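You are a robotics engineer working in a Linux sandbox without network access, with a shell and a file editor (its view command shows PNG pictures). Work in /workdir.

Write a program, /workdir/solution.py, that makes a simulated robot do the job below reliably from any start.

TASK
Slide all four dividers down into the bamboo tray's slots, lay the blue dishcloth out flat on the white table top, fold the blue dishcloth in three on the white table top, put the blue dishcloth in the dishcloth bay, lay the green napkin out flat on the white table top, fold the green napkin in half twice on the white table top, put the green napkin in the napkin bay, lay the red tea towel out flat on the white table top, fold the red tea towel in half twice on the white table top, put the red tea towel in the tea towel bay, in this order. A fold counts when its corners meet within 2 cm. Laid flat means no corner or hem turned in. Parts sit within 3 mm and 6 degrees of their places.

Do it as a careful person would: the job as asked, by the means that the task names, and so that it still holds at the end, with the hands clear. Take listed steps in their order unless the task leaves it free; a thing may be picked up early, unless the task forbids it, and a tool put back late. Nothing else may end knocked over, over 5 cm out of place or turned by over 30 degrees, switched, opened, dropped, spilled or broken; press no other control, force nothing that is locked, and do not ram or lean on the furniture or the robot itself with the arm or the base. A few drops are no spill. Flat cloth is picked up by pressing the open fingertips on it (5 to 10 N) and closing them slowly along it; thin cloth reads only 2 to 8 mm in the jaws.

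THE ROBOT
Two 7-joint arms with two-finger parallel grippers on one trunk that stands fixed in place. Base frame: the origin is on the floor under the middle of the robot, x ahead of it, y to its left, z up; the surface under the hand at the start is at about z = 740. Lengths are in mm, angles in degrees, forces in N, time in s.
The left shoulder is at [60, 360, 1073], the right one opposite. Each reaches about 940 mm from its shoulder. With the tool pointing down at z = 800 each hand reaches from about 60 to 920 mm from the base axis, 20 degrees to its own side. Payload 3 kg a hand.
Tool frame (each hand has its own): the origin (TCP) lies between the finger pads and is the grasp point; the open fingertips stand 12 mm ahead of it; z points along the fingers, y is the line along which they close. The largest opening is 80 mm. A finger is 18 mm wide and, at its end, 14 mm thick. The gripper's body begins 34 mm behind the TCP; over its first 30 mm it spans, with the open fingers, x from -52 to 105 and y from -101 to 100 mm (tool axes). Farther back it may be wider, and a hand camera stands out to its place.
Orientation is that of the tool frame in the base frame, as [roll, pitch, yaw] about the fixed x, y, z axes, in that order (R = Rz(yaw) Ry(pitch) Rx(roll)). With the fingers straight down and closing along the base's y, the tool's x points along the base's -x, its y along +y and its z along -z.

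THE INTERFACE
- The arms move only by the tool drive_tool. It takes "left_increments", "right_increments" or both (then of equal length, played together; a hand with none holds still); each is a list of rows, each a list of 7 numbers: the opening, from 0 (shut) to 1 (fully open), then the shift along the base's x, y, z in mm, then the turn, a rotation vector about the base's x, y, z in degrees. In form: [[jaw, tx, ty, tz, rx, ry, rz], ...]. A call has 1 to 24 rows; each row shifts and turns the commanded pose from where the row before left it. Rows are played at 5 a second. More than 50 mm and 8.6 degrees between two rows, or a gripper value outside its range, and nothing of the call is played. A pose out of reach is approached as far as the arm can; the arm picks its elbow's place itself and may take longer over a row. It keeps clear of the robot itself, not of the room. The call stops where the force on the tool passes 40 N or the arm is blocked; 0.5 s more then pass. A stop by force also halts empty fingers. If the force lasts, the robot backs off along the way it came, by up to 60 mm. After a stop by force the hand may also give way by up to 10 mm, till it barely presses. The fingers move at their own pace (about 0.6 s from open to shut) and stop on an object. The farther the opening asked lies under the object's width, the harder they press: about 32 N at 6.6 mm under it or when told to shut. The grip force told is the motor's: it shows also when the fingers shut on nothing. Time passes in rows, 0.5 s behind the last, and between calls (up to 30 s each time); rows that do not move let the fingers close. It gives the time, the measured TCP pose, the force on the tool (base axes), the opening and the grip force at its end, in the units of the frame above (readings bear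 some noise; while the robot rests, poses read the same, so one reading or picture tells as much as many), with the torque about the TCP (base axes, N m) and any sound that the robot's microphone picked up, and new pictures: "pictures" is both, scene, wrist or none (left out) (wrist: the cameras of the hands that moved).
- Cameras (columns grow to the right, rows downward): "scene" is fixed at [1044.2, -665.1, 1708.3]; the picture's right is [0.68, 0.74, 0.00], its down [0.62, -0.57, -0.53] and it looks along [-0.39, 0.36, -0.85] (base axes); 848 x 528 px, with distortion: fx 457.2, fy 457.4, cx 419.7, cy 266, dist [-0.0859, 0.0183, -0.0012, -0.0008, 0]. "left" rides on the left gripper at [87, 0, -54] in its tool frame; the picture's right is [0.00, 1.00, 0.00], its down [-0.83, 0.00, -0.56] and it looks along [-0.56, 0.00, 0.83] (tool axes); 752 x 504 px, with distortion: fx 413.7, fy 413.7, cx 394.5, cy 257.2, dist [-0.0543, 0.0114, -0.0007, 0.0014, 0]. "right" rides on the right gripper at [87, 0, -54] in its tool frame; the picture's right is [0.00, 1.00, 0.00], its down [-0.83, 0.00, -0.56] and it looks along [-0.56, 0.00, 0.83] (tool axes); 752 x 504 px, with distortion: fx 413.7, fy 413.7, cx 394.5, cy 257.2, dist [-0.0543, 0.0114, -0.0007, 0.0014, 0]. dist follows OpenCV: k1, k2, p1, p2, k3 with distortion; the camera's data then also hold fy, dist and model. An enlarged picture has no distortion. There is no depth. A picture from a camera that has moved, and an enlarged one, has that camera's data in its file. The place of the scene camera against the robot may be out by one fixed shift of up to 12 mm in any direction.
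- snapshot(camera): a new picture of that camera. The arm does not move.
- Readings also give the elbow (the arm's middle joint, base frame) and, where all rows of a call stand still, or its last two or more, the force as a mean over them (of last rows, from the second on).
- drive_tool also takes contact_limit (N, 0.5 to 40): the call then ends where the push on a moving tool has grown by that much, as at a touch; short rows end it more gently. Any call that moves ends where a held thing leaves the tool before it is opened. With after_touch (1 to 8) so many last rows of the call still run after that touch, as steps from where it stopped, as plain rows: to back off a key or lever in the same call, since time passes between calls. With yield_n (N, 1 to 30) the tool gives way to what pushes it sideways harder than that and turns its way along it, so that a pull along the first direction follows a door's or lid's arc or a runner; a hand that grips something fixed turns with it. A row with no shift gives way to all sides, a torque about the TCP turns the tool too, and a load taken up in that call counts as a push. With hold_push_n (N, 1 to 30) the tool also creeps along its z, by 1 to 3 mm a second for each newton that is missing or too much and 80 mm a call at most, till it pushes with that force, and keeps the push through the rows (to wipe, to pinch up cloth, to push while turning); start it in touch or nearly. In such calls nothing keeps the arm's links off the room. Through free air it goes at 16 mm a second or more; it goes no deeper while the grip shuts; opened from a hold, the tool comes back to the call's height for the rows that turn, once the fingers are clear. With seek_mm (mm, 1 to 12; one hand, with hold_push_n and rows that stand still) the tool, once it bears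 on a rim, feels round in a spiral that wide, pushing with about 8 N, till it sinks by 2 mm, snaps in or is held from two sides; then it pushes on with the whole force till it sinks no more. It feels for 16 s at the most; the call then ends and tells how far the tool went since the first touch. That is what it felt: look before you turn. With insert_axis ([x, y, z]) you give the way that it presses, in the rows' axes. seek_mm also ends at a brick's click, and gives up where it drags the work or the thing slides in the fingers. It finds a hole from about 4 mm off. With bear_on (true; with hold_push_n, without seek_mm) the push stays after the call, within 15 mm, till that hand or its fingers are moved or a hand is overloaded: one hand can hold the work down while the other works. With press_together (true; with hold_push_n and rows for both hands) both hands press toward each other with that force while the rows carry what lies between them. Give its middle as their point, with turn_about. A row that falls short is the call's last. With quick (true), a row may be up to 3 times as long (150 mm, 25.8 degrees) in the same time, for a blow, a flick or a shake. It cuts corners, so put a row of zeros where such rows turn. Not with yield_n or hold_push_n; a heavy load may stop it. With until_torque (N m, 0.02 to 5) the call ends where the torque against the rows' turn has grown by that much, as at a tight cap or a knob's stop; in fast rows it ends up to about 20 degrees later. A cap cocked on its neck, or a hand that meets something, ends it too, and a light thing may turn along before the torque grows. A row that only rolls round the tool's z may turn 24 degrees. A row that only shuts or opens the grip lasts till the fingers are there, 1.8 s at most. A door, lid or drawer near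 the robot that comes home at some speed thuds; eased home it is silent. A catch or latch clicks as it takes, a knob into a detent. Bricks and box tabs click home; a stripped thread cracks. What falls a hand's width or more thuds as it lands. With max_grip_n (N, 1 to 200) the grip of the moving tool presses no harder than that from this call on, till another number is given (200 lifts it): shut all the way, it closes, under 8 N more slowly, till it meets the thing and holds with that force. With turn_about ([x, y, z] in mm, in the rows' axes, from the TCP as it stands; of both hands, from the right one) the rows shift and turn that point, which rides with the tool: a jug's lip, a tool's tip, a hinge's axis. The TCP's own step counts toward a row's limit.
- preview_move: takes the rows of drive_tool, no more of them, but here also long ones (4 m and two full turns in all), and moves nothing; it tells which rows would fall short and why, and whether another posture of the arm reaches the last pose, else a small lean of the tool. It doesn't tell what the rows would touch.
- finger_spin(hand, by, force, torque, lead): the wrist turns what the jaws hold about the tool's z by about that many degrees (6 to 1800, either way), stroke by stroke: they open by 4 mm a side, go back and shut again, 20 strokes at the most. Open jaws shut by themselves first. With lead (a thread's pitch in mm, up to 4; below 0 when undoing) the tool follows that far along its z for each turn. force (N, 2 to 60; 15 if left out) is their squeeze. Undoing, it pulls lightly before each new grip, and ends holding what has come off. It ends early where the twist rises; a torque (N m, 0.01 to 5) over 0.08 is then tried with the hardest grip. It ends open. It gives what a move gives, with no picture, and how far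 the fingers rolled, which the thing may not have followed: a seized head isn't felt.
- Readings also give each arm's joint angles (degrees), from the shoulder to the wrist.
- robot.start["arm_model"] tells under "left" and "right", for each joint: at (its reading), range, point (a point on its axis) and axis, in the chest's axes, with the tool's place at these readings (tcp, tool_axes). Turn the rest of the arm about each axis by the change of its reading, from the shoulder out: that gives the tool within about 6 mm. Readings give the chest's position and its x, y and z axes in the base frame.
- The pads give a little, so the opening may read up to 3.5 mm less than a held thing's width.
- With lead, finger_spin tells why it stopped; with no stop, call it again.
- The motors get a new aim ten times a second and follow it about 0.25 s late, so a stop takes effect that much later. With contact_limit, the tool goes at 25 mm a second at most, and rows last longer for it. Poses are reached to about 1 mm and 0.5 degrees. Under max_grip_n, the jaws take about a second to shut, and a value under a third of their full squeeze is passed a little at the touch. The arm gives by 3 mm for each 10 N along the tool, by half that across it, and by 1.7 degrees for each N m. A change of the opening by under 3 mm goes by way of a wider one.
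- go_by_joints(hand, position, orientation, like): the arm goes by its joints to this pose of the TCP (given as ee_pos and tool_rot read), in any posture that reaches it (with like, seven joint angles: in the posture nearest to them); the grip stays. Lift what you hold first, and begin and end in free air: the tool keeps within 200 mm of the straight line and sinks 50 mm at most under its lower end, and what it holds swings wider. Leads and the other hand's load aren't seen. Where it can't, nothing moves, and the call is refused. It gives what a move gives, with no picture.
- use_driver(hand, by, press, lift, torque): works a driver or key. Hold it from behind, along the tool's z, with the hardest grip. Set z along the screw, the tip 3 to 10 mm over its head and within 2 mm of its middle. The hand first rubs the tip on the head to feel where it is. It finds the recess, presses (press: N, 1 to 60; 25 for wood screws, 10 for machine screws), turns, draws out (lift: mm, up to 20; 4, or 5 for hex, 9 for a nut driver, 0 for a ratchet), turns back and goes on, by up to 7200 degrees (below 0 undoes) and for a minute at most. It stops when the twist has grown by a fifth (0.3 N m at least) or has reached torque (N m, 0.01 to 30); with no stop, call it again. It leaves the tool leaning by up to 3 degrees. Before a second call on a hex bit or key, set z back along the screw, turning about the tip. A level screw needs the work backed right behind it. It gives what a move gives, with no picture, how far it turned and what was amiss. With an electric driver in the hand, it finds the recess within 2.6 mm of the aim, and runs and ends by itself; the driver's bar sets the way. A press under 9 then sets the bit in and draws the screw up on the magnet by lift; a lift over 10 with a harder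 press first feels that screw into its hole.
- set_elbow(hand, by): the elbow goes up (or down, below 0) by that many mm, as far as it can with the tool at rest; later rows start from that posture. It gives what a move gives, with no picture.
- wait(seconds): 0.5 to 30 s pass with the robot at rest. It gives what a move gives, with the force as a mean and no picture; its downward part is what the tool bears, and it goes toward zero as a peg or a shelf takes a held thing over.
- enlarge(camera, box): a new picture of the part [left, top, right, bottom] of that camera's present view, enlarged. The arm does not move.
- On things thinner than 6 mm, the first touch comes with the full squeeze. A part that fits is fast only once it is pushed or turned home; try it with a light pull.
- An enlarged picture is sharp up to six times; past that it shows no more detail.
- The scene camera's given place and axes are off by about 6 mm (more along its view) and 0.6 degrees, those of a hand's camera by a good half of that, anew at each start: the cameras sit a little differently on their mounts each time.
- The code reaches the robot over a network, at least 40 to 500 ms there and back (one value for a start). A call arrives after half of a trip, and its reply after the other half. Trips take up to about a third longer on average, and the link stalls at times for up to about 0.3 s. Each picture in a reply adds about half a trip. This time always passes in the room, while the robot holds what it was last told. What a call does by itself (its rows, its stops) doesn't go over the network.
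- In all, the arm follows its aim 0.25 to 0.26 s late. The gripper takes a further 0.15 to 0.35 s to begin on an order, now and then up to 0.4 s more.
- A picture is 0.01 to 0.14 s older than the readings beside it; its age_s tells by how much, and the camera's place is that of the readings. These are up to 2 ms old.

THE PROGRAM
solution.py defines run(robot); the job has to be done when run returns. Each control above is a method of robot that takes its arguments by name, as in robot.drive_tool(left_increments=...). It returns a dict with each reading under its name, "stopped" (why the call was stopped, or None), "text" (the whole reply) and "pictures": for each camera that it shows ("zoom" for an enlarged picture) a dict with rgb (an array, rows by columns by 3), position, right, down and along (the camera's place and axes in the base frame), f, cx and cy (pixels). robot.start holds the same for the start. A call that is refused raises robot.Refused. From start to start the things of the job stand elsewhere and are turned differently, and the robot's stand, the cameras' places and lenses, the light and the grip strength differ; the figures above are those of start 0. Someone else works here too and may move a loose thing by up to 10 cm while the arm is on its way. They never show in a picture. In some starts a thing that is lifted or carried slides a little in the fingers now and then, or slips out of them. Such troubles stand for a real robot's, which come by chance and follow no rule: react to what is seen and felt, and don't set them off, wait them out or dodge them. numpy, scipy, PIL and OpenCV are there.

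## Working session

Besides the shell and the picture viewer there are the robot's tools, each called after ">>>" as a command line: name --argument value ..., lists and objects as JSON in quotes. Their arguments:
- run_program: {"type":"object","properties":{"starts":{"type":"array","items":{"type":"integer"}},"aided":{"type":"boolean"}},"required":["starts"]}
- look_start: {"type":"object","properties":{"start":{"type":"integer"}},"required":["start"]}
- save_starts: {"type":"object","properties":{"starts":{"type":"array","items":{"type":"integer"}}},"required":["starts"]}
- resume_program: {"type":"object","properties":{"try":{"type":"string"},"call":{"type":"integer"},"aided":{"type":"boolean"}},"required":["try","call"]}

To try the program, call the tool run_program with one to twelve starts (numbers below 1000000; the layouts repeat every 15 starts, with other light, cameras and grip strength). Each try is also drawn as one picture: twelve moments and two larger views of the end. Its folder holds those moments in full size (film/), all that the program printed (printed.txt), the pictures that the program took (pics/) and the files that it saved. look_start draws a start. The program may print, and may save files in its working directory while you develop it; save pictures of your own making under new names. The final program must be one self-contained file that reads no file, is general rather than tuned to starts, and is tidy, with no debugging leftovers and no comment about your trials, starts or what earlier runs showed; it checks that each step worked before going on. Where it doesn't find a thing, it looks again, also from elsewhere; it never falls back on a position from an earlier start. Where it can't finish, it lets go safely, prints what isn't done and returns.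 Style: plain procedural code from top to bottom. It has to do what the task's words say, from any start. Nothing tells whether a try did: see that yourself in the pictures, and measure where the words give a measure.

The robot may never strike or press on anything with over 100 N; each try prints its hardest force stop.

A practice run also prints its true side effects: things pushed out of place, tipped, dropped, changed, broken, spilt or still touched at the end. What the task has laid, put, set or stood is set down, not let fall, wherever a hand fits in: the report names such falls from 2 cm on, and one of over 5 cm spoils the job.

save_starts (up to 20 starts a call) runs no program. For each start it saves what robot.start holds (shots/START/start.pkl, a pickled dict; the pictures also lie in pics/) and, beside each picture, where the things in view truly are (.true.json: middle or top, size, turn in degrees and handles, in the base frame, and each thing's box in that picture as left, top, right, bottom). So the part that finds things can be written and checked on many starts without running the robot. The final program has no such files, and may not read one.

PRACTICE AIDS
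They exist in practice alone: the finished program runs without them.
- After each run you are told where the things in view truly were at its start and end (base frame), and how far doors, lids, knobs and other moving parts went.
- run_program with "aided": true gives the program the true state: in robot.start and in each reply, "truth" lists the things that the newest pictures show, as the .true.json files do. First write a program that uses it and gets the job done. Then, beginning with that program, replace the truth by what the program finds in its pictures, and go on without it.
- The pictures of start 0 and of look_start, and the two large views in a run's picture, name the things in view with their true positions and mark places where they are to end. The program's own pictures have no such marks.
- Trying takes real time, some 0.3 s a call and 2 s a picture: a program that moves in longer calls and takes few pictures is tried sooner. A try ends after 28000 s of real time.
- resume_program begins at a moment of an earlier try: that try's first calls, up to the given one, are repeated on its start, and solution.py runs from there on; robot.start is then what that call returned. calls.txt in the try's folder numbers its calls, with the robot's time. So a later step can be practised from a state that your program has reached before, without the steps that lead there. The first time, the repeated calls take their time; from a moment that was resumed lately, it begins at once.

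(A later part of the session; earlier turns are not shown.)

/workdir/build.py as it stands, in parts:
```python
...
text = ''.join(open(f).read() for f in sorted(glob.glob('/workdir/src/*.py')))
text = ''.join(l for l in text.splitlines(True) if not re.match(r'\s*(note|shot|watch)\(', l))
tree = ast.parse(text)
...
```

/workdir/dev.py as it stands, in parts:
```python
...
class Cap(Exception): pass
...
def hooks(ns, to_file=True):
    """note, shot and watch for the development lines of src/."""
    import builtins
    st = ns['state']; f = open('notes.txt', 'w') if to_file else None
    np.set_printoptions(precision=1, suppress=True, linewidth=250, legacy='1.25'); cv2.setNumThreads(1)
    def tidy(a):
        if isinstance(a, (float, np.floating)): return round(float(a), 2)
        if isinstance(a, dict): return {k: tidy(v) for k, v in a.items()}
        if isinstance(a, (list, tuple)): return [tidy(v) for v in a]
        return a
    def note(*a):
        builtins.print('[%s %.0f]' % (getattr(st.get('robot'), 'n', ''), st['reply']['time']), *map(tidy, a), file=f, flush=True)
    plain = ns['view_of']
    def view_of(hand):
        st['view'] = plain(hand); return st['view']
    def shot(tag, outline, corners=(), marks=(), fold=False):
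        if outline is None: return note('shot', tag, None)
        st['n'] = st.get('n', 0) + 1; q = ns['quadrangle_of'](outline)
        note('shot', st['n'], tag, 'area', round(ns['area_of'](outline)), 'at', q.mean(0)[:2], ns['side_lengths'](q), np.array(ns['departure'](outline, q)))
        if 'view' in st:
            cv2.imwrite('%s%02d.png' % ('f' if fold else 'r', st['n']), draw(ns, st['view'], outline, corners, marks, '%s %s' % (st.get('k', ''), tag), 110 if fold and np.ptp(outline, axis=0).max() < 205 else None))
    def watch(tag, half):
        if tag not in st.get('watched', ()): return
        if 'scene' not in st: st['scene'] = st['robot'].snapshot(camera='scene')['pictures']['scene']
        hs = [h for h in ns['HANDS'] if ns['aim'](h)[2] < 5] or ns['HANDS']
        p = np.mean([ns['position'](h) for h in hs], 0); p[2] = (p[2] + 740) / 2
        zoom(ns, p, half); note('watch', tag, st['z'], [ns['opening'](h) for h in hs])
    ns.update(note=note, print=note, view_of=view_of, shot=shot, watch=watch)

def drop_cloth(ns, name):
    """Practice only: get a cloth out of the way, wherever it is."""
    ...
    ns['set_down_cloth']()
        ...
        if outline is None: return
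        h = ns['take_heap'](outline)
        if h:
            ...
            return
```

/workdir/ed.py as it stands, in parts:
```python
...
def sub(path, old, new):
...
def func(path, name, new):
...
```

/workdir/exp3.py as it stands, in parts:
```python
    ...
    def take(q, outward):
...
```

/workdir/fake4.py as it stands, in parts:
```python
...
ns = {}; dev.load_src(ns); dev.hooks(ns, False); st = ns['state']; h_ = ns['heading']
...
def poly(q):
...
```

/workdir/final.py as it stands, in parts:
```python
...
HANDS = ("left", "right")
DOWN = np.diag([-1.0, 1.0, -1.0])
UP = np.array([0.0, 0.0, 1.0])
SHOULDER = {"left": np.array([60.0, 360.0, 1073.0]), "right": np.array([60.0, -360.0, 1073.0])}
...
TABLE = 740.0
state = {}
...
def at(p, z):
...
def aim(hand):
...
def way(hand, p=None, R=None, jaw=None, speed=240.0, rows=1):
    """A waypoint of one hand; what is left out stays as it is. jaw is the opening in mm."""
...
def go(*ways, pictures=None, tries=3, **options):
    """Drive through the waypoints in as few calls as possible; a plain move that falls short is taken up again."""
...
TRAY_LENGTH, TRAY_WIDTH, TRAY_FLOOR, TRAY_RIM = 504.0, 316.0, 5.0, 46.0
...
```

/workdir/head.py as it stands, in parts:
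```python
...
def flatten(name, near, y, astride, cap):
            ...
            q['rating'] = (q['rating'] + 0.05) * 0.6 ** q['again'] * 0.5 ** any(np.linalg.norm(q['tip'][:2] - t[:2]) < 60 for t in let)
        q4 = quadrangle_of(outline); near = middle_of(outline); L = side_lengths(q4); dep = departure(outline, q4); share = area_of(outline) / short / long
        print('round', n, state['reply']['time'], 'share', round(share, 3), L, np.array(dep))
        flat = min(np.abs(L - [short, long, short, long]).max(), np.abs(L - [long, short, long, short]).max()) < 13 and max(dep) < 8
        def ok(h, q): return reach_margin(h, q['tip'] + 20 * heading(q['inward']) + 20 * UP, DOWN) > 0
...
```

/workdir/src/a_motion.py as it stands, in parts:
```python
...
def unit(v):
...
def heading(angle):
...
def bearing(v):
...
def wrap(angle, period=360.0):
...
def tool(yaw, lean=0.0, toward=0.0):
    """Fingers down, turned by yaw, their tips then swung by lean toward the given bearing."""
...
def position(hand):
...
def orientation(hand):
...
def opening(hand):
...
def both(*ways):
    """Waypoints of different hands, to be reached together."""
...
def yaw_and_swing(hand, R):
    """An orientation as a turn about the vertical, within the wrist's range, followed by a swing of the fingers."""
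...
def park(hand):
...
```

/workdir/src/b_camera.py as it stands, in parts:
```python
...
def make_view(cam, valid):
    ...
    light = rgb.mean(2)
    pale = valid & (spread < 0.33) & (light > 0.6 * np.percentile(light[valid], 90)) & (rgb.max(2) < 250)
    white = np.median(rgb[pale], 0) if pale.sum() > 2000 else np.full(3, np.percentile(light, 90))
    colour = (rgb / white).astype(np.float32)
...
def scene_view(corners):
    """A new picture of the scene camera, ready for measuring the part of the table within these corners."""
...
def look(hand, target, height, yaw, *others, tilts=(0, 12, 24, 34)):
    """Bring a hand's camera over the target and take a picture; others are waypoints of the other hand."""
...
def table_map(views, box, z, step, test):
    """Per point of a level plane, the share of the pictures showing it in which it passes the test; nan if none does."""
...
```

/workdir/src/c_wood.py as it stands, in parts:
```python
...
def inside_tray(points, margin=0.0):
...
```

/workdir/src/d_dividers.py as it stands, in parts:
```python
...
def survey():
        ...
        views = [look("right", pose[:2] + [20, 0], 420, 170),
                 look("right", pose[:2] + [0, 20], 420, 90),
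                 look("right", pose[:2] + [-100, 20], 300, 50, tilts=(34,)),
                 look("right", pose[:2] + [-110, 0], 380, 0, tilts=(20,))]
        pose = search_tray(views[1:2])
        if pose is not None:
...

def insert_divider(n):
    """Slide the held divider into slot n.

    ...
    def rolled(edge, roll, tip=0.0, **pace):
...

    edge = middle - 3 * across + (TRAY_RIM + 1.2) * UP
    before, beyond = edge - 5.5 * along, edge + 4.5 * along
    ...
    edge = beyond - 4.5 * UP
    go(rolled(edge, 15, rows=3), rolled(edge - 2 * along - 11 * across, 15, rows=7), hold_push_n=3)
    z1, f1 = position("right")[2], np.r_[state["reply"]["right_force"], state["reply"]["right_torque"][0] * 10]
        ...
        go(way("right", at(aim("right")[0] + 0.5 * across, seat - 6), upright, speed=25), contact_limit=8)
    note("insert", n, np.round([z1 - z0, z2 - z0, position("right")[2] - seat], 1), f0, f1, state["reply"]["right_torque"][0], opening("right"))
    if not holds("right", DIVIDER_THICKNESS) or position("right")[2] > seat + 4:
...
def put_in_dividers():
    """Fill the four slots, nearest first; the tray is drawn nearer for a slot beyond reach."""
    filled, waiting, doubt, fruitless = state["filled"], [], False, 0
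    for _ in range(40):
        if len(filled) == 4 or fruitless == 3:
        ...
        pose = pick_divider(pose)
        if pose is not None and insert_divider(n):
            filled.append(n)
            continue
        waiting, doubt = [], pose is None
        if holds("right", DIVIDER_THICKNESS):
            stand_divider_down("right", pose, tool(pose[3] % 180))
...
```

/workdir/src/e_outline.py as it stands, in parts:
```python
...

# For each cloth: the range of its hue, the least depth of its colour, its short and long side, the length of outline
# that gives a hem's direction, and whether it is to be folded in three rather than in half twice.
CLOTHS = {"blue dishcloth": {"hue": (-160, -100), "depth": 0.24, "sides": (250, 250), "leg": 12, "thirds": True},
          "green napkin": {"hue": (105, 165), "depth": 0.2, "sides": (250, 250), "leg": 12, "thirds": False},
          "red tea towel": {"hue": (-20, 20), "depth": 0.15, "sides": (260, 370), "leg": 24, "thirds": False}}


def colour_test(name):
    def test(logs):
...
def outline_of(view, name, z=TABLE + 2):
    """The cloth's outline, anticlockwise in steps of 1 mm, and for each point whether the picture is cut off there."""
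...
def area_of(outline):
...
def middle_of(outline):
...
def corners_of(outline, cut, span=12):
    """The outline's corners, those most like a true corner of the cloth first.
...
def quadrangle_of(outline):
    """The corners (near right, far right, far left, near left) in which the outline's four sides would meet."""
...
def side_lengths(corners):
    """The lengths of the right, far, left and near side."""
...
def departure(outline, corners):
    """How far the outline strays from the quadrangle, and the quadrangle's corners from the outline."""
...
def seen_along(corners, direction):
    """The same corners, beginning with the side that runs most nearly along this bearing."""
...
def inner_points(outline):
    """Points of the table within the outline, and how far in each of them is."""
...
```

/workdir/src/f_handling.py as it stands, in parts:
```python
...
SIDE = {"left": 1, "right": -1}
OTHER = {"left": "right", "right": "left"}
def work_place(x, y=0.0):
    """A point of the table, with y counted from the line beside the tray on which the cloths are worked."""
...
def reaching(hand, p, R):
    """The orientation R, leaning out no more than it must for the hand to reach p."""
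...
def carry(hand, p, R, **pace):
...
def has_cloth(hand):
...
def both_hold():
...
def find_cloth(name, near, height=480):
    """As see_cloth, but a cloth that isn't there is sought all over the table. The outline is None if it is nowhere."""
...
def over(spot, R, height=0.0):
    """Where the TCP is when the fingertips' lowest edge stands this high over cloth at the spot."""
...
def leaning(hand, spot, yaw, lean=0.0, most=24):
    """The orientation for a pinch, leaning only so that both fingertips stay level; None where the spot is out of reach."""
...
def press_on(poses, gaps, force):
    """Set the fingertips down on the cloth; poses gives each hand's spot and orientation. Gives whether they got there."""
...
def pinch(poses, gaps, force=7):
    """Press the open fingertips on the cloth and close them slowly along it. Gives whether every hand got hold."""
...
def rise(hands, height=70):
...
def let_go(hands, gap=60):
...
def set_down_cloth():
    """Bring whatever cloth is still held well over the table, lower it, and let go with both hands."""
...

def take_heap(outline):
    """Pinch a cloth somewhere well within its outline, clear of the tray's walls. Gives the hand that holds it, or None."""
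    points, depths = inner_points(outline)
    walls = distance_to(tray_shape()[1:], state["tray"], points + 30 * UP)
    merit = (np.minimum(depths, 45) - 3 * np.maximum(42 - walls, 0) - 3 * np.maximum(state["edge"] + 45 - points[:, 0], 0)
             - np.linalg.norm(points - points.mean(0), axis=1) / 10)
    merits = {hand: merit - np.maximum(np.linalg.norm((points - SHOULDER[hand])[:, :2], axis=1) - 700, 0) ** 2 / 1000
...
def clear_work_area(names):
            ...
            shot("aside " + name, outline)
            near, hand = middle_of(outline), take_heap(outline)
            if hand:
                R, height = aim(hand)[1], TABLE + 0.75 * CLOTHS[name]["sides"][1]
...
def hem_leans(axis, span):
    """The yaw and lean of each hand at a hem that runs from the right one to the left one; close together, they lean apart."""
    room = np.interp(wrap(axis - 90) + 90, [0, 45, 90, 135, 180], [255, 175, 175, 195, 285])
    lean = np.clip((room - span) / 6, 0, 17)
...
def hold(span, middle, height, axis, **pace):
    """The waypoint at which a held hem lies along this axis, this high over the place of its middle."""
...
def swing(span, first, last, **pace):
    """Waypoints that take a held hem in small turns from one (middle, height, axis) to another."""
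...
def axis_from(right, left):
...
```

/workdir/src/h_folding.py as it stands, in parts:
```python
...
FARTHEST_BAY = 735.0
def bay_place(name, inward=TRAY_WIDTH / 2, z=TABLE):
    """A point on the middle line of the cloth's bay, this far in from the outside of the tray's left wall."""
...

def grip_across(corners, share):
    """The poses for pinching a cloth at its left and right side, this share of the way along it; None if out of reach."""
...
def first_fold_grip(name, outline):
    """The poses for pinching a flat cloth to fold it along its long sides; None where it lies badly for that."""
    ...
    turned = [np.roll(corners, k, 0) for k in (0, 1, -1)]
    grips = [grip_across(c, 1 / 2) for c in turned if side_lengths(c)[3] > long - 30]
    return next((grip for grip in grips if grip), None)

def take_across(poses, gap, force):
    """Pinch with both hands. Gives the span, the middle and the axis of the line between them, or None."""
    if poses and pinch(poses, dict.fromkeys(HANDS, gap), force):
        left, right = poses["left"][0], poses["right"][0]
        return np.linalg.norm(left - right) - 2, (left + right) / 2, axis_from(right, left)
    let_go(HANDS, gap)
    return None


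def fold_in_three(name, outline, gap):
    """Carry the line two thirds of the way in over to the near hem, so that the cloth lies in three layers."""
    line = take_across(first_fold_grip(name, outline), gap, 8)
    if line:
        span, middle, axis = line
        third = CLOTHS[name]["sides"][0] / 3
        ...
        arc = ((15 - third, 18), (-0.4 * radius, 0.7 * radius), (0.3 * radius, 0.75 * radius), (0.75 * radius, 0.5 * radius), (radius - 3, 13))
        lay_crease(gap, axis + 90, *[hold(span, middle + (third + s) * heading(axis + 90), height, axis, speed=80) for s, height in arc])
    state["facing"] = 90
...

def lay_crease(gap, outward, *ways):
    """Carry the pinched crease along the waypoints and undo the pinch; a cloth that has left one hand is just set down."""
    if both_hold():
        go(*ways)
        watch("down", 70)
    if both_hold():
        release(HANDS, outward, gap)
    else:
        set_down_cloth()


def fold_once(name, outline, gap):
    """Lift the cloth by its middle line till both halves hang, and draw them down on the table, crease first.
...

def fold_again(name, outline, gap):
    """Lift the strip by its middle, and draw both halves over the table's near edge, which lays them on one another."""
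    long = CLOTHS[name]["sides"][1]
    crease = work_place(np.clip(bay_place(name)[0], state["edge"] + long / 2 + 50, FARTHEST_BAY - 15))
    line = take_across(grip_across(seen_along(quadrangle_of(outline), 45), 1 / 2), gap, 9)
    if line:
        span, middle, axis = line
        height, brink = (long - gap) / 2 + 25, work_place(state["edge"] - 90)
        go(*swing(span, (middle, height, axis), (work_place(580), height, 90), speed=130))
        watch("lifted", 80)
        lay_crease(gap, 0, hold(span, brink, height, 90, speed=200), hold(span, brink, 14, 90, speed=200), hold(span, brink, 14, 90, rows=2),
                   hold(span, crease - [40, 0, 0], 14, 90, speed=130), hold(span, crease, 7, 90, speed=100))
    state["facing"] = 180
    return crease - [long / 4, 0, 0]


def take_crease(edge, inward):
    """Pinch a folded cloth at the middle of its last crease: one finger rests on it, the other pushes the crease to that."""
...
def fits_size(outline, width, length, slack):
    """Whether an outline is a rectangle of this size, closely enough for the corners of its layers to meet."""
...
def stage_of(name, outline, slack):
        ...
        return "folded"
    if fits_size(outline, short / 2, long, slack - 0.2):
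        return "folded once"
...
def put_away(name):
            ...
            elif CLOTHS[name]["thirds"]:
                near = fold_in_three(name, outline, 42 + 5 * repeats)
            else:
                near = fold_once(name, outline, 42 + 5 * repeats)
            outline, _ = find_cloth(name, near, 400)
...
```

View /workdir/tmp/m.png

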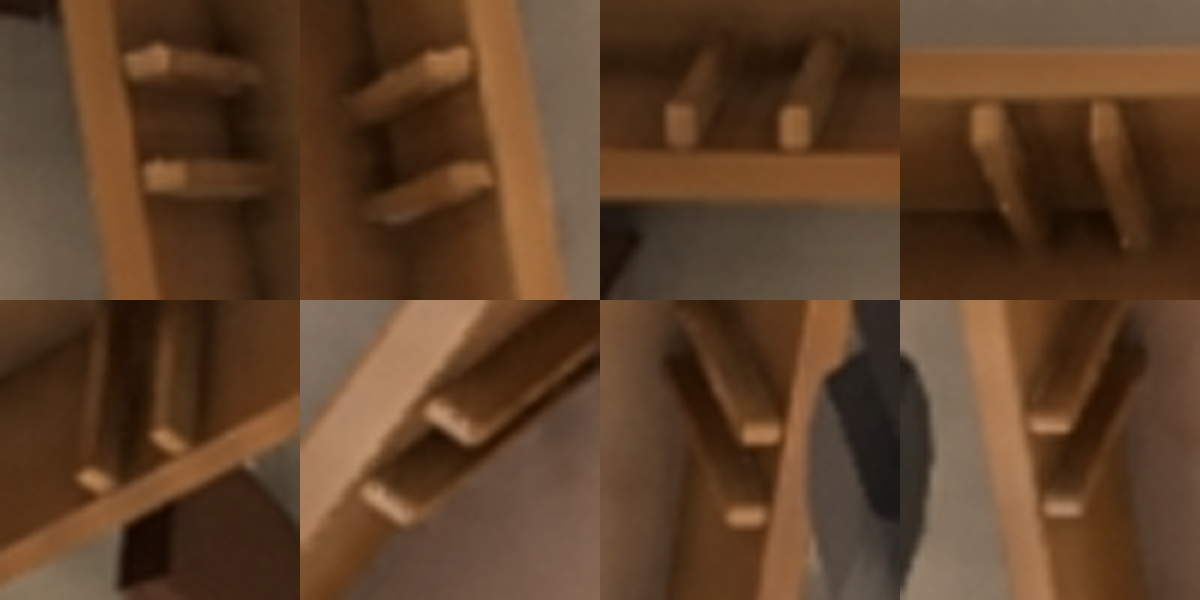

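```bash
cd /workdir && cp -r src old/src_0520 && cat > tmp/e1.py <<'E'
import sys; sys.path.insert(0,'/workdir')
from ed import sub, func
B,D,E_,F,G,H=['src/'+n for n in ('b_camera.py','d_dividers.py','e_outline.py','f_handling.py','g_flatten.py','h_folding.py')]
# white balance
sub(B,'''    pale = valid & (spread < 0.33) & (light > 0.6 * np.percentile(light[valid], 90)) & (rgb.max(2) < 250)
''','''    bright = valid & (light > 0.6 * np.percentile(light[valid], 90)) & (rgb.max(2) < 250)
    pale = bright & (spread < np.clip(np.percentile(np.r_[spread[bright], 0], 15) + 0.1, 0.33, 0.55))
''')
# dividers
sub(D,'''                 look("right", pose[:2] + [0, 20], 420, 90),
''','''                 look("right", pose[:2] + [0, 20], 420, 90),
                 look("right", pose[:2] + [-80, 170], 420, 90),
                 look("right", pose[:2] + [-80, -150], 420, 90),
''')
sub(D,'def insert_divider(n):\n    """Slide the held divider into slot n.','def insert_divider(n, shift):\n    """Slide the held divider into slot n, beginning this far across from the slot\'s middle.')
sub(D,'edge = middle - 3 * across + (TRAY_RIM + 1.2) * UP','edge = middle + shift * across + (TRAY_RIM + 1.2) * UP')
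sub(D,'rolled(edge - 2 * along - 11 * across, 15, rows=7)','rolled(edge - 2 * along - (shift + 13) * across, 15, rows=7)')
sub(D,'''    filled, waiting, doubt, fruitless = state["filled"], [], False, 0
    for _ in range(40):''','''    filled, waiting, doubt, fruitless, failures = state["filled"], [], False, 0, 0
    for _ in range(60):''')
sub(D,'''        if pose is not None and insert_divider(n):
            filled.append(n)
            continue
        waiting, doubt = [], pose is None
''','''        if pose is not None and insert_divider(n, (-1.2, 1.0, -3.2)[failures % 3]):
            filled.append(n)
            failures = 0
            continue
        waiting, doubt, failures = [], pose is None, failures + (pose is not None)
''')
sub(D,'note("insert", n,','note("insert", n, shift,')
# cloth table
sub(E_,'''# For each cloth: the range of its hue, the least depth of its colour, its short and long side, the length of outline
# that gives a hem's direction, and whether it is to be folded in three rather than in half twice.
CLOTHS = {"blue dishcloth": {"hue": (-160, -100), "depth": 0.24, "sides": (250, 250), "leg": 12, "thirds": True},
          "green napkin": {"hue": (105, 165), "depth": 0.2, "sides": (250, 250), "leg": 12, "thirds": False},
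          "red tea towel": {"hue": (-20, 20), "depth": 0.15, "sides": (260, 370), "leg": 24, "thirds": False}}
''','''# For each cloth: the range of its hue, the least depth of its colour, its short and long side, the length of outline
# that gives a hem's direction, the fingers' gap that pinches up one layer, and whether it is to be folded in three.
CLOTHS = {
    "blue dishcloth": {"hue": (-160, -100), "depth": 0.24, "sides": (250, 250), "leg": 12, "gap": 49, "thirds": True},
    "green napkin": {"hue": (105, 165), "depth": 0.2, "sides": (250, 250), "leg": 12, "gap": 42, "thirds": False},
    "red tea towel": {"hue": (-20, 20), "depth": 0.15, "sides": (260, 370), "leg": 24, "gap": 42, "thirds": False},
}
''')
sub(F,'''def take_heap(outline):
    """Pinch a cloth somewhere well within its outline, clear of the tray's walls. Gives the hand that holds it, or None."""''',
'''def take_heap(outline, near):
    """Pinch a cloth near a point, well within its outline and clear of the tray's walls. Gives the hand that holds it, or None."""''')
sub(F,'''    merit = (np.minimum(depths, 45) - 3 * np.maximum(42 - walls, 0) - 3 * np.maximum(state["edge"] + 45 - points[:, 0], 0)
             - np.linalg.norm(points - points.mean(0), axis=1) / 10)''','''    merit = (np.minimum(depths, 40) - 3 * np.maximum(42 - walls, 0) - 3 * np.maximum(state["edge"] + 45 - points[:, 0], 0)
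             - np.linalg.norm(points - near, axis=1) / 6)''')
sub(F,'''            near, hand = middle_of(outline), take_heap(outline)
''','''            near = middle_of(outline)
            hand = take_heap(outline, near)
''')
sub(F,'[255, 175, 175, 195, 285]','[255, 180, 180, 195, 285]')
sub('dev.py',"h = ns['take_heap'](outline)","h = ns['take_heap'](outline, outline.mean(0))")
E
python3 tmp/e1.py && cat > src/g_flatten.py <<'E'


# ---------------------------------------------------------------- laying a cloth out flat

def is_flat(name, outline):
    short, long = CLOTHS[name]["sides"]
    corners = quadrangle_of(outline)
    misfit = min(np.abs(side_lengths(corners) - [a, b, a, b]).max() for a, b in ((short, long), (long, short)))
    astray, missing = departure(outline, corners)
    return (misfit < 14 and astray < 11 and missing < 9 and area_of(outline) > 0.97 * short * long
            and corners[:, 0].min() > state["edge"] and first_fold_grip(name, outline) is not None)


def rate(name, corners, shunned, on_top):
    """Give each corner its worth and the way to pinch it: on its top layer, or else astride all its layers.

    shunned lists the places at which pinches have missed."""
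    for corner in corners:
        misses = sum(np.linalg.norm((corner["tip"] - p)[:2]) < 15 for p in shunned)
        single = on_top and corner["angle"] > 65
        corner["worth"] = (corner["rating"] + 0.05) * 0.35 ** misses
        corner["gap"] = CLOTHS[name]["gap"] if single else 60
        corner["depth"] = (corner["gap"] / 2 + 13 if single else 18) + np.clip((88 - corner["angle"]) / 5, 0, 8) + 5 * min(misses, 2)
    return corners


def corners_from(name, outline, cut, origin):
    """The outline's corners and its point farthest from the origin; each tells how far out it lies, from 0 to 1."""
    corners = corners_of(outline, cut, CLOTHS[name]["leg"])[:8]
    distances = np.linalg.norm((outline - origin)[:, :2], axis=1) * (outline[:, 0] > state["edge"] + 25)
    k = distances.argmax()
    if not cut[k]:
        around = outline.take(range(k - 35, k + 36), 0, mode="wrap").mean(0)
        corners.append({"tip": outline[k], "inward": bearing(around - outline[k]), "angle": 66, "rating": 0.08})
    return [{**corner, "out": np.linalg.norm((corner["tip"] - origin)[:2]) / max(distances[k], 1)} for corner in corners]


def far_corners(outline):
    """The two far corners of a cloth that lies nearly flat, however blunt they are."""
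    tips = [outline[np.linalg.norm(outline - corner, axis=1).argmin()] for corner in quadrangle_of(outline)[1:3]]
    return [{"tip": tip, "inward": bearing(middle_of(outline) - tip), "angle": 88, "rating": 0.8, "out": 1.0} for tip in tips]


def corner_pose(hand, corner, toward=None, lean=0):
    """The spot and orientation at which a hand pinches a corner, or None; toward is the yaw that leaves it untwisted."""
    spot = at(corner["tip"] + (corner["depth"] - lean / 3 * (corner["gap"] == 60)) * heading(corner["inward"]), TABLE)
    middle = bearing(spot - SHOULDER[hand]) - 45 * SIDE[hand]
    toward = middle if toward is None else toward
    wanted = toward + wrap(corner["inward"] - toward)
    yaw = np.clip(wanted, max(middle - 155, -40 * SIDE[hand] - 175), min(middle + 155, -40 * SIDE[hand] + 175))
    R = leaning(hand, spot, yaw, lean * (abs(wrap(yaw - toward)) < 80))
    on_table = spot[0] - abs(heading(yaw)[1]) * (corner["gap"] / 2 + 7) > state["edge"] + 6 and not inside_tray(spot, 60)
    return (spot, R) if R is not None and on_table and abs(yaw - wanted) < 25 else None


def hands_fit(poses):
    """Whether both hands can stand at these spots without meeting."""
    if any(pose is None for pose in poses.values()):
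        return False
    chord = at(sum(SIDE[hand] * (spot - 110 * R[:, 2]) for hand, (spot, R) in poses.items()), 0)
    facing = [-SIDE[hand] * unit(chord) @ R for hand, (_, R) in poses.items()]
    bulk = sum(max(55, 130 * abs(y) + 15 * abs(x), 115 * x + 30 * abs(y)) for x, y, _ in facing)
    arms = np.interp(bearing(chord), [0, 45, 90, 135, 180], [228, 111, 111, 168, 261])
    return 3 < bearing(chord) < 177 and np.linalg.norm(chord) > max(bulk, arms) + 18


def like_a_side(name, distance):
    """How well a distance between two corners fits a side of the cloth, from 0 to 1; the long side counts for more."""
    return max(weight * math.exp(-((distance - side + 8) / 28) ** 2) for side, weight in zip(CLOTHS[name]["sides"], (0.6, 1.0)))


def best_pair(name, corners):
    """The two corners that promise most when taken with both hands, as {hand: (corner, pose)}; empty if none do."""
    best = (0.12, {})
    for (right, left), lean in itertools.product(itertools.permutations(corners, 2), (0, 9, 17)):
        distance, axis = np.linalg.norm(left["tip"] - right["tip"]), axis_from(right["tip"], left["tip"])
        merit = right["worth"] * left["worth"] * (0.2 + like_a_side(name, distance)) * (distance > 185) * (1 - lean / 100)
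        if merit > best[0]:
            poses = {"left": corner_pose("left", left, axis - 180, lean), "right": corner_pose("right", right, axis, lean)}
            if hands_fit(poses):
                best = (merit, {"left": (left, poses["left"]), "right": (right, poses["right"])})
    return best[1]


def best_single(corners):
    """The corner that promises most for one hand, as {hand: (corner, pose)}; empty if none does."""
    for corner in sorted(corners, key=lambda c: -c["worth"] * (0.3 + c["out"])):
        for hand in sorted(HANDS, key=lambda h: np.linalg.norm(corner["tip"] - SHOULDER[h])):
            pose = corner_pose(hand, corner)
            if pose is not None and corner["worth"] > 0.04:
                return {hand: (corner, pose)}
    return {}


def best_partner(name, corners, holder, for_side):
    """The corner that the free hand had best take; for_side weighs one at a side's distance against the farthest one."""
    hand, held = OTHER[holder], at(position(holder), TABLE)

    def merit(corner):
        distance = np.linalg.norm(corner["tip"] - held) + 12
        return corner["worth"] * (for_side * like_a_side(name, distance) + 0.4 * corner["out"] ** 2) * (distance > 150)

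    for corner, lean in itertools.product(sorted(corners, key=merit, reverse=True), (0, 9, 17)):
        ends = {hand: corner["tip"], holder: held}
        pose = corner_pose(hand, corner, axis_from(ends["right"], ends["left"]) - 90 - 90 * SIDE[hand], lean)
        if merit(corner) > 0.004 and hands_fit({hand: pose, holder: (held, orientation(holder))}):
            return {hand: (corner, pose)}
    return {}


def pinch_corners(chosen, shunned):
    """Pinch the chosen corners and try the hold. Gives the rating of what each hand holds; a missed place is shunned."""
    gaps = {hand: corner["gap"] for hand, (corner, _) in chosen.items()}
    pinch({hand: pose for hand, (_, pose) in chosen.items()}, gaps)
    arrived = {hand: np.linalg.norm(position(hand) - spot) < 35 for hand, (_, (spot, _)) in chosen.items()}
    rise(chosen, 30)
    note("held", {hand: (opening(hand), round(math.degrees(math.acos(min(-aim(hand)[1][2, 2], 1))))) for hand in chosen})
    missed = [hand for hand in chosen if not has_cloth(hand)]
    for hand in missed:
        shunned += [chosen[hand][0]["tip"]] * (1 if arrived[hand] else 4)
    let_go(missed, max(gaps.values()))
    return {hand: corner["rating"] for hand, (corner, _) in chosen.items() if hand not in missed}


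def take_up(name, outline, cut, shunned, layered, tries):
    """Take a lying cloth by two corners, by one, or anywhere; the choice varies from try to try.

    Gives for each hand that has hold how surely that is a true corner."""
    share = area_of(outline) / np.prod(CLOTHS[name]["sides"])
    doubled = layered and share < 0.65
    corners = far_corners(outline) if share > 0.9 and tries % 2 == 0 < tries else corners_from(name, outline, cut, middle_of(outline))
    rate(name, corners, shunned, doubled or (share > 0.9 and tries % 4 in (0, 3) and tries > 0))
    chosen = (not doubled and (share > 0.9 or tries % 3 != 2) and best_pair(name, corners)) or best_single(corners)
    shot("take %s %.2f" % (tries, share), outline, corners, [c["tip"] for c, _ in chosen.values()])
    if chosen and not (doubled and tries % 2):
        return {hand: rating * (0.2 if doubled else 1) for hand, rating in pinch_corners(chosen, shunned).items()}
    hand = take_heap(outline, outline[0] if doubled else middle_of(outline))
    return {hand: 0} if hand else {}


def lean_back(hand):
    """The waypoint at which a hand that holds the cloth leaves room for the other one."""
    p, R, _ = aim(hand)
    yaw = yaw_and_swing(hand, R)[0]
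    return carry(hand, at(p, TABLE + 38 + 32 * inside_tray(p, 130)), tool(yaw, 20, yaw))


def take_partner(name, holder, trust, on_top, below):
    """Take a second corner of the drawn-out cloth with the free hand; with below, one of those that lie toward the robot."""
    hand, shunned = OTHER[holder], []
    while len(shunned) < 4 and has_cloth(holder):
        spot = position(holder)
        view = look(hand, (590, spot[1] + 270 * SIDE[hand]), 480, -180 * SIDE[hand], lean_back(holder))
        outline, cut = outline_of(view, name)
        if outline is None:
            return
        corners = rate(name, corners_from(name, outline, cut, spot + [3000 * below, 0, 0]), shunned, on_top)
        corners = [corner for corner in corners if not below or corner["tip"][0] < spot[0] - 90]
        chosen = best_partner(name, corners, holder, 3 if below else min(trust[holder] + 0.2, 1))
        shot("%s %s %.2f" % ("apex" if below else "partner", on_top, trust[holder]), outline, corners, [c["tip"] for c, _ in chosen.values()])
        if not chosen:
            return
        if pinch_corners(chosen, shunned):
            trust[hand] = chosen[hand][0]["rating"] + 0.25
            return


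def hang_and_draw(name, hand):
    """Let the cloth hang from one hand, and draw it out over the table so that its other corners show; the hand keeps hold."""
    length, tail = math.hypot(*CLOTHS[name]["sides"]) - 16, -102 * SIDE[hand]
    end, R = work_place(710, SIDE[hand] * (length - 170)), tool(tail)

    def place(back, height, **pace):
        return carry(hand, over(end + back * heading(tail), R, height), R, **pace)

    p, now, _ = aim(hand)
    go(both(carry(hand, at([max(p[0], state["edge"] + 70), p[1]], max(p[2], TABLE + 0.8 * length)), now), park(OTHER[hand])),
       place(length + 50, length + 40, speed=220), way(hand, rows=4))
    if has_cloth(hand):
        go(place(50, 34), place(0, 18, speed=150))


def stretch(name):
    """Lift the cloth with both hands and pull it straight between them. Gives their distance then, or 0 if one lost hold."""
    short, long = CLOTHS[name]["sides"]
    right, left = aim("right")[0], aim("left")[0]
    span, top = max(np.linalg.norm((left - right)[:2]) - 6, 130), (work_place(700), long + 5, 90)
    rise(HANDS, 70)
    if both_hold():
        go(*swing(span, (at((left + right) / 2, TABLE), 130, axis_from(right, left)), top), hold(span, *top, rows=2))
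    if both_hold():
        before = position("left") - position("right")
        more = max(math.hypot(short, long) - 10 - span, 10) / 2
        go(both(*[way(hand, aim(hand)[0] + SIDE[hand] * more * heading(90), speed=25) for hand in HANDS]), contact_limit=2.5)
        span += (position("left") - position("right") - before)[1] - 8
    note("stretched", round(np.linalg.norm((left - right)[:2])), round(span), [opening(h) for h in HANDS], (state["reply"]["stopped"] or "")[:70])
    watch("taut", 150)
    return span * both_hold()


def spread(name, span, hand):
    """Draw the hanging cloth out toward the far side, so that its lower corners show, and let go with one hand."""
    height = min(CLOTHS[name]["sides"][1], 290) - 20
    go(hold(span, work_place(530), height + 20, 90, speed=200), hold(span, work_place(530), height, 90, rows=2),
       hold(span, work_place(725), 36, 90, speed=200), hold(span, work_place(775), 12, 90, speed=150))
    spread_out = both_hold()
    if spread_out:
        let_go([hand])
    return spread_out


def lay_by_hem(name, span, length):
    """Draw the hanging cloth down on the table, and let its held hem go past the near edge, where that falls open.

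    Where too little of the cloth lies on the table to keep it there, it is lifted again. Gives whether it was laid."""
    edge, y = state["edge"], work_place(0)[1]
    end, start = work_place(edge - 20), work_place(min(edge + length + 72, 880))
    go(hold(span, work_place(700), length + 10, 90), hold(span, start, length - 5, 90, speed=150), hold(span, start, length - 5, 90, rows=3),
       hold(span, (start + end) / 2 + [35, 0, 0], length / 2 + 14, 90, speed=state.get("lay speed", 200)),
       hold(span, end + [70, 0, 0], 32, 90, speed=200), hold(span, end, 8, 90, speed=150))
    view = scene_view([work_place(x, y) for x, y in ((edge, -330), (1000, -330), (1000, 330), (edge, 330))])
    box = (edge + 55, edge + length - 80, y - span / 2 + 15, y + span / 2 - 15)
    covered = ndimage.grey_closing(np.nan_to_num(table_map([view], box, TABLE + 3, 4, colour_test(name)), nan=1), 6)
    note("covered", covered.mean(), both_hold())
    watch("held", 110)
    if both_hold() and covered.mean() > 0.78:
        let_go(HANDS)
        return True
    if both_hold():
        go(hold(span, end, 60, 90), hold(span, work_place(640), length, 90))
    return False


def lay_by_a_side(name, trust, layered):
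    """Pass the held cloth from corner to corner till two of one side are held, and lay it down by them.

    Gives the length of the sides that then run away from the robot; None if it was set down anyhow."""
    short, long = CLOTHS[name]["sides"]
    weaker, below = min(trust, key=trust.get), False
    for turns in range(6):
        held = [hand for hand in HANDS if has_cloth(hand)]
        if not held:
            break
        if len(held) == 1:
            if not below:
                hang_and_draw(name, held[0])
            take_partner(name, held[0], trust, short == long if below else layered and turns % 2 == 1, below)
            weaker = OTHER[held[0]] if below else held[0]
        span, below = stretch(name) if both_hold() and trust[weaker] else 0, False
        if span > math.hypot(short, long) - 65:
            below = spread(name, span, weaker)
            continue
        length = long if span < short - 10 else short
        if 145 < span < long - 6 and lay_by_hem(name, span, length):
            return length
        layered = layered or 0 < span < long
        if both_hold():
            let_go([weaker])
    set_down_cloth()
    return None


def draw_smooth(name, outline, length):
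    """Press the shut fingers on the far corners and draw the cloth away by them, which rolls out what lies behind."""
    short, long = CLOTHS[name]["sides"]
    corners, (points, depths) = quadrangle_of(outline), inner_points(outline)
    near_hem = min(bay_place(name)[0], 590) - short / 6 if CLOTHS[name]["thirds"] else state["edge"] + (36 if length == short else 27)
    for lean in (0, 10, 18):
        poses, pulls = {}, {}
        for hand, corner in zip(HANDS, corners[[2, 1]]):
            spot = points[(np.linalg.norm(points - corner + [20, 14 * SIDE[hand], 0], axis=1) + 20 * np.maximum(12 - depths, 0)).argmin()]
            pull, yaw = min(np.clip(near_hem + length - corner[0], 20, 200), 850 - spot[0]), -(138 if length > short else 120 - lean) * SIDE[hand]
            pulls[hand] = np.array([pull, SIDE[hand] * (2 if pull > 30 else 8), 0])
            poses[hand] = (spot, reaching(hand, over(spot + pulls[hand], DOWN), tool(yaw, lean, yaw)))
        if hands_fit(poses):
            if press_on(poses, dict.fromkeys(HANDS, 4), 4):
                go(both(*[way(hand, aim(hand)[0] + pulls[hand], speed=60) for hand in HANDS]), hold_push_n=4)
            note("drawn", lean, pulls, state["reply"]["stopped"])
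            rise(HANDS)
            return


def wipe_out(outline):
    """Hold a nearly flat cloth down with one hand, and stroke outward with the other where most of it is missing."""
    box = np.array([at(p, outline[0, 2]) for p in cv2.boxPoints(cv2.minAreaRect(np.float32(outline[:, :2])))])
    rim = np.concatenate([np.linspace(a, b, 25, endpoint=False) for a, b in zip(box, np.roll(box, 1, 0))])
    distances = np.linalg.norm(rim[:, None] - outline, axis=2)
    k = distances.min(1).argmax()
    brink, (points, depths) = outline[distances[k].argmin()], inner_points(outline)
    outward = unit(unit(rim[k] - brink) + 0.5 * unit(at(brink - middle_of(outline), 0)))
    start, end = at(brink - (distances[k].min() + 32) * outward, TABLE), at(rim[k] + 8 * outward, TABLE)
    flaw(brink)
    spots = sorted(points[depths > 16][::11], key=lambda p: -unit(start - p) @ outward)
    for spot in [p for p in spots if unit(start - p) @ outward > 0.7][:150]:
        wiper = "left" if start[1] > spot[1] else "right"
        places = {wiper: start, OTHER[wiper]: spot}
        leans = hem_leans(axis_from(places["right"], places["left"]), np.linalg.norm(start - spot))
        poses = {hand: (places[hand], reaching(hand, over(end if hand == wiper else spot, DOWN), tool(yaw, lean, yaw)))
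                 for hand, (yaw, lean) in leans.items()}
        if end[0] > state["edge"] + 10 and hands_fit(poses):
            if press_on(poses, dict.fromkeys(HANDS, 4), 3):
                go(both(way(wiper, aim(wiper)[0] + end - start, speed=40), way(OTHER[wiper])), hold_push_n=3)
            note("wiped", wiper, start, end, spot, state["reply"]["stopped"])
            rise(HANDS)
            return


def lay_out_flat(name, near, layered):
    """Lay a cloth out and smooth it till it lies flat. Gives its outline, or None.

    layered tells that the cloth may lie doubled, corner on corner."""
    length, strokes, tries, shunned = None, 0, 0, []
    for _ in range(60):
        outline, cut = find_cloth(name, near)
        if outline is None or is_flat(name, outline):
            return outline
        near, share = middle_of(outline), area_of(outline) / np.prod(CLOTHS[name]["sides"])
        if length and share > 0.55 and strokes < 1 + (outline[:, 0].min() < state["edge"] + 4):
            shot("draw %.2f" % share, outline)
            draw_smooth(name, outline, length)
            near, strokes = near + [40, 0, 0], strokes + 1
        elif length and share > 0.93 and strokes < 3:
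            shot("wipe %.2f" % share, outline)
            wipe_out(outline)
            strokes += 1
        else:
            trust, length = take_up(name, outline, cut, shunned, layered, tries), None
            if trust:
                length = lay_by_a_side(name, trust, layered)
                near, strokes, tries, shunned, layered = work_place(620), 0, tries + 1, [], not length
    return None
E
cat > tmp/e2.py <<'E'
import sys; sys.path.insert(0,'/workdir')
from ed import sub, func
H='src/h_folding.py'
func(H,'grip_across','''
def grip_across(corners, share, inset=11):
    """The poses for pinching a cloth at its left and right side, this share of the way along it; None if out of reach.

    inset is how far in from its side the right hand pinches."""
    right, left = corners[0] + share * (corners[1] - corners[0]), corners[3] + share * (corners[2] - corners[3])
    axis = axis_from(right, left)
    spots = {"left": at(left - 11 * heading(axis), TABLE), "right": at(right + inset * heading(axis), TABLE)}
    leans = hem_leans(axis, np.linalg.norm(spots["left"] - spots["right"]))
    poses = {hand: (spot, leaning(hand, spot, *leans[hand], most=36)) for hand, spot in spots.items()}
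    return poses if -15 < axis < 195 and all(R is not None for _, R in poses.values()) else None
''')
sub(H,'grip_across(c, 1 / 2) for c in turned','grip_across(c, 1 / 2 + state.get("bias", 5) / short) for c in turned')
func(H,'take_across','''
def take_across(poses, gap, force):
    """Pinch with both hands and try the hold. Gives the span, the middle and the axis of the line between them, or None."""
    if not poses:
        return None
    if pinch(poses, dict.fromkeys(HANDS, gap), force):
        left, right = (at(position(hand) - over([0, 0], orientation(hand)), TABLE) for hand in HANDS)
        rise(HANDS, 10)
        note("across", [opening(h) for h in HANDS], left - poses["left"][0], right - poses["right"][0], [state["reply"][h + "_force"] for h in HANDS])
        return np.linalg.norm(left - right) - 3, (left + right) / 2, axis_from(right, left)
    go(both(*[way(hand, jaw=gap, rows=5) for hand in HANDS]), hold_push_n=5)
    rise(HANDS)
    return None
''')
func(H,'lay_crease','''
def lay_crease(gap, outward, *ways):
    """Carry the pinched crease along the waypoints and undo the pinch; a cloth that has left one hand is just set down."""
    if both_hold():
        go(*ways)
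        note("down", [(opening(h), state["reply"][h + "_force"]) for h in HANDS])
        watch("down", 70)
    if both_hold():
        release(HANDS, outward, gap, state.get("sweep", 0))
    else:
        set_down_cloth()
''')
func('src/f_handling.py','release','''
def release(hands, outward, gap, sweep=0):
    """Undo a pinch: the finger on the cloth's side stays where it is while the other one opens toward the bearing.

    The first one then sweeps this far on, to lay down the ridge that was pinched up."""
    shifts = {hand: at(aim(hand)[1][:, 1] * (aim(hand)[1][:, 1] @ heading(outward)), 0) for hand in hands}
    opened = {hand: aim(hand)[0] + shifts[hand] * gap / 2 for hand in hands}
    go(both(*[way(hand, opened[hand], jaw=gap, rows=5) for hand in hands]), both(*[way(hand, rows=2) for hand in hands]),
       *[both(*[way(hand, opened[hand] + s * shifts[hand] + 3 * UP, speed=60) for hand in hands]) for s in (0, sweep) if sweep])
    if state["reply"]["stopped"]:
        go(both(*[way(hand, jaw=gap) for hand in hands]))
    rise(hands, 90)
''')
func(H,'fold_again','''
def fold_again(name, outline, gap):
    """Lift the strip by its middle, and draw both halves over the table's near edge, which lays them on one another."""
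    edge, long = state["edge"], CLOTHS[name]["sides"][1]
    crease = work_place(np.clip(bay_place(name)[0], edge + long / 2 + 50, FARTHEST_BAY - 15))
    line = take_across(grip_across(seen_along(quadrangle_of(outline), 45), 1 / 2, 20), gap, 9)
    if line:
        span, middle, axis = line
        height, brink, low = (long - gap) / 2 + 25, work_place(edge - 115), state.get("low", 3)
        go(*swing(span, (middle, height, axis), (work_place(580), height, 90), speed=130))
        watch("lifted", 80)
        lay_crease(gap, 0, hold(span, brink, height, 90, speed=200), hold(span, brink, low, 90, speed=200), hold(span, brink, low, 90, rows=2),
                   hold(span, work_place(edge + 25), low, 90, speed=100), hold(span, work_place(edge + 60), low + 7, 90, speed=130),
                   hold(span, crease, low + 6, 90, speed=130))
    state["facing"] = 180
    return crease - [long / 4, 0, 0]
''')
sub(H,'fold_in_three(name, outline, 42 + 5 * repeats)','fold_in_three(name, outline, CLOTHS[name]["gap"] + 5 * repeats)')
sub(H,'fold_once(name, outline, 42 + 5 * repeats)','fold_once(name, outline, CLOTHS[name]["gap"] + 5 * repeats)')
sub(H,'fits_size(outline, short / 2, long, slack - 0.2)','fits_size(outline, short / 2, long, slack + 0.2)')
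sub('build.py','(note|shot|watch)','(note|shot|watch|flaw)')
sub('dev.py',"    ns.update(note=note,","""    def close_up(p, half, tag):
        hand = [h for h in ns['HANDS'] if h in st['reply'].get('pictures', {})]
        if 'view' not in st or not st.get('close ups'): return
        hand = min(ns['HANDS'], key=lambda h: np.linalg.norm(ns['position'](h) - st['view']['position']))
        c = ns['project'](st['view'], np.array(p, float)); c = np.clip(c, [half, half * 0.67], [752 - half, 504 - half * 0.67])
        r = st['robot'].enlarge(camera=hand, box=[int(c[0] - half), int(c[1] - half * 0.67), int(c[0] + half), int(c[1] + half * 0.67)])
        cv2.imwrite('c%02d%s.png' % (st['n'], tag), r['pictures']['zoom']['rgb'][..., ::-1])
    ns.update(close_up=close_up, flaw=lambda p: close_up(p, 70, 'w'))
    ns.update(note=note,""")
E
python3 tmp/e2.py && for a in "0 -455" "1 -555" "2 -505" "2 -455 p"; do echo "== $a"; python3 fake4.py $a 2>&1 | cut -c1-200 | grep -v "^\[ .*shot\|pinch\|held\|across\|down" | tail -22; done
```

```text
== 0 -455
[ 0] stretched 227 314 [3.0, 3.0] taut
[ 0] stretched 204 215 [3.0, 3.0] taut
[ 0] covered 1.0 True
[ 0] drawn 0 {'left': array([128.3,   2. ,   0. ]), 'right': array([128.3,  -2. ,   0. ])} None
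in its bay [533.6, -455.0, 1046.4] [ 752. -455.  740.    0.    0.    0.]
== 1 -555
[ 0] stretched 224 314 [3.0, 3.0] taut
[ 0] stretched 206 215 [3.0, 3.0] taut
[ 0] covered 1.0 True
[ 0] drawn 0 {'left': array([91.,  2.,  0.]), 'right': array([91., -2.,  0.])} None
[ 0] crease [692. -50. 761.] 3.0 None
in its bay [683.6, -555.0, 1046.4] [ 752. -555.  740.    0.    0.    0.]
== 2 -505
   OUT OF REACH right (-2.179353143529397, array([791.,  43., 764.]), 24) press_on
   OUT OF REACH right (-2.1857478060209132, array([791.,  43., 764.]), 24) press_on
[ 0] stretched 237 412 [3.0, 3.0] taut
[ 0] stretched 336 335 [3.0, 3.0] taut
[ 0] covered 1.0 True
[ 0] drawn 0 {'left': array([91.,  2.,  0.]), 'right': array([91., -2.,  0.])} None
[ 0] crease [692.   0. 761.] 3.0 None
in its bay [693.6, -505.0, 1046.4] [ 585. -505.  740.    0.    0.    0.]
== 2 -455 p
[ 0] stretched 406 412 [3.0, 3.0] taut
[ 0] stretched 336 225 [3.0, 3.0] taut
   lean right (40, array([ 880.,  -63., 1120.])) lay_by_hem
[ 0] covered 1.0 True
   LOW BODY right (754, array([757., -74., 762.]), 22) press_on
[ 0] drawn 0 {'left': array([82.,  2.,  0.]), 'right': array([82., -2.,  0.])} None
[ 0] crease [692.  50. 761.] 3.0 None
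in its bay [693.6, -455.0, 1046.4] [ 585. -455.  740.    0.    0.    0.]
```

```bash
cd /workdir && cat > tmp/dry_wipe.py <<'E'
import sys; sys.path.insert(0,'/workdir'); sys.argv=['x','1','-455']
src=open('/workdir/fake4.py').read().split("taut += [D")[0]
exec(src)
for (x0,L,W) in ((496,250,250),(496,260,370),(487,370,260)):
  x1=x0+L; ya,yb=y0-W/2,y0+W/2
  base=[(x0,ya),(x1,ya),(x1,yb),(x0,yb)]
  for k in range(4):
    p=np.array(base[k],float); a=np.array(base[k-1],float); b=np.array(base[(k+1)%4],float)
    u=(a-p)/np.linalg.norm(a-p); v=(b-p)/np.linalg.norm(b-p)
    for cutq in ([p+22*u,p+22*v],[p+20*u,p+20*u+100*v,p+170*v]):
        o,_=poly(base[:k]+[tuple(q) for q in cutq]+base[k+1:])
        print(L,W,k,len(cutq),end=' '); ns['wipe_out'](o); print() if not f else None
E
python3 tmp/dry_wipe.py 2>&1 | cut -c1-220
```

```text
250 250 0 2 [ 0] wiped right [541.7 -31.4 740. ] [490.2 -80.5 740. ] [694. 115. 740.] None
250 250 0 3 [ 0] wiped right [515.7  -5.9 740. ] [493.3 -82.5 740. ] [570. 145. 740.] None
250 250 1 2 [ 0] wiped right [702.4 -29.3 740. ] [751.5 -80.8 740. ] [562. 117. 740.] None
250 250 1 3 250 250 2 2 [ 0] wiped left [700.3 131.4 740. ] [751.8 180.5 740. ] [548. -15. 740.] None
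250 250 2 3 [ 0] wiped left [726.3 105.9 740. ] [748.7 182.5 740. ] [674. -39. 740.] None
250 250 3 2 [ 0] wiped left [541.7 131.4 740. ] [490.2 180.5 740. ] [696. -17. 740.] None
250 250 3 3 260 370 0 2 [ 0] wiped right [539.6 -89.4 740. ] [ 490.6 -140.9  740. ] [678.  61. 740.] None
260 370 0 3 [ 0] wiped right [512.6 -64.9 740. ] [ 493.8 -142.7  740. ] [588. 193. 740.] None
260 370 1 2 [ 0] wiped right [714.6 -87.4 740. ] [ 761.2 -141.1  740. ] [516. 147. 740.] None
260 370 1 3 [ 0] wiped right [ 687.9 -112.7  740. ] [ 763.4 -138.1  740. ] [512.  -9. 740.] None
260 370 2 2 [ 0] wiped left [712.4 189.4 740. ] [761.4 240.9 740. ] [526. -13. 740.] None
260 370 2 3 [ 0] wiped left [739.4 164.9 740. ] [758.2 242.7 740. ] [ 662. -101.  740.] None
260 370 3 2 [ 0] wiped left [539.6 189.4 740. ] [490.6 240.9 740. ] [678.  39. 740.] None
260 370 3 3    LOW BODY right (753, array([742., 116., 761.]), 22) press_on
   LOW BODY right (753, array([742., 116., 761.]), 22) press_on
   LOW BODY right (753, array([742., 116., 761.]), 22) wipe_out
[ 0] wiped left [564.1 212.7 740. ] [488.6 238.1 740. ] [738. 123. 740.] None
370 260 0 2 [ 0] wiped right [532.6 -36.4 740. ] [481.1 -85.4 740. ] [733. 148. 740.] None
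370 260 0 3 [ 0] wiped right [509.3 -11.9 740. ] [483.9 -87.4 740. ] [543.  68. 740.] None
370 260 1 2    LOW BODY right (736, array([810., -47., 762.]), 32) press_on
   LOW BODY right (736, array([810., -47., 762.]), 32) press_on
   LOW BODY right (736, array([816., -52., 762.]), 32) wipe_out
[ 0] wiped right [809.4 -38.6 740. ] [863.1 -85.2 740. ] [641. 104. 740.] None
370 260 1 3    LOW BODY right (745, array([788., -68., 763.]), 34) press_on
   LOW BODY right (745, array([788., -68., 763.]), 34) press_on
   LOW BODY right (745, array([866., -87., 763.]), 34) wipe_out
[ 0] wiped right [786.9 -63.4 740. ] [864.7 -82.2 740. ] [509.  16. 740.] None
370 260 2 2 [ 0] wiped left [809.4 138.6 740. ] [863.1 185.2 740. ] [667.  18. 740.] None
370 260 2 3    LOW BODY left (750, array([827., 108., 762.]), 24) press_on
   LOW BODY right (702, array([811.,  70., 763.]), 50) press_on
   LOW BODY left (750, array([828., 108., 762.]), 24) press_on
   LOW BODY right (702, array([811.,  70., 763.]), 50) press_on
   LOW BODY left (750, array([830., 115., 762.]), 24) wipe_out
   LOW BODY right (702, array([811.,  70., 763.]), 50) wipe_out
[ 0] wiped left [834.7 111.9 740. ] [860.1 187.4 740. ] [817.  70. 740.] None
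   LOW BODY right (737, array([811.,  70., 798.]), 50) rise
370 260 3 2 [ 0] wiped left [534.6 138.6 740. ] [480.9 185.2 740. ] [691.   6. 740.] None
370 260 3 3    OUT OF REACH right (-19.609292521572115, array([840.,  72., 762.]), 48) press_on
   LOW BODY right (715, array([840.,  72., 762.]), 48) press_on
   OUT OF REACH right (-19.623603225796955, array([840.,  72., 762.]), 48) press_on
   LOW BODY right (715, array([840.,  72., 762.]), 48) press_on
   OUT OF REACH right (-19.623603225796842, array([840.,  72., 762.]), 48) wipe_out
   LOW BODY right (715, array([840.,  72., 762.]), 48) wipe_out
[ 0] wiped left [557.1 163.4 740. ] [479.3 182.2 740. ] [841.  80. 740.] None
   OUT OF REACH right (-27.674513521914946, array([840.,  72., 792.]), 69) rise
   LOW BODY right (714, array([840.,  72., 772.]), 55) rise
```

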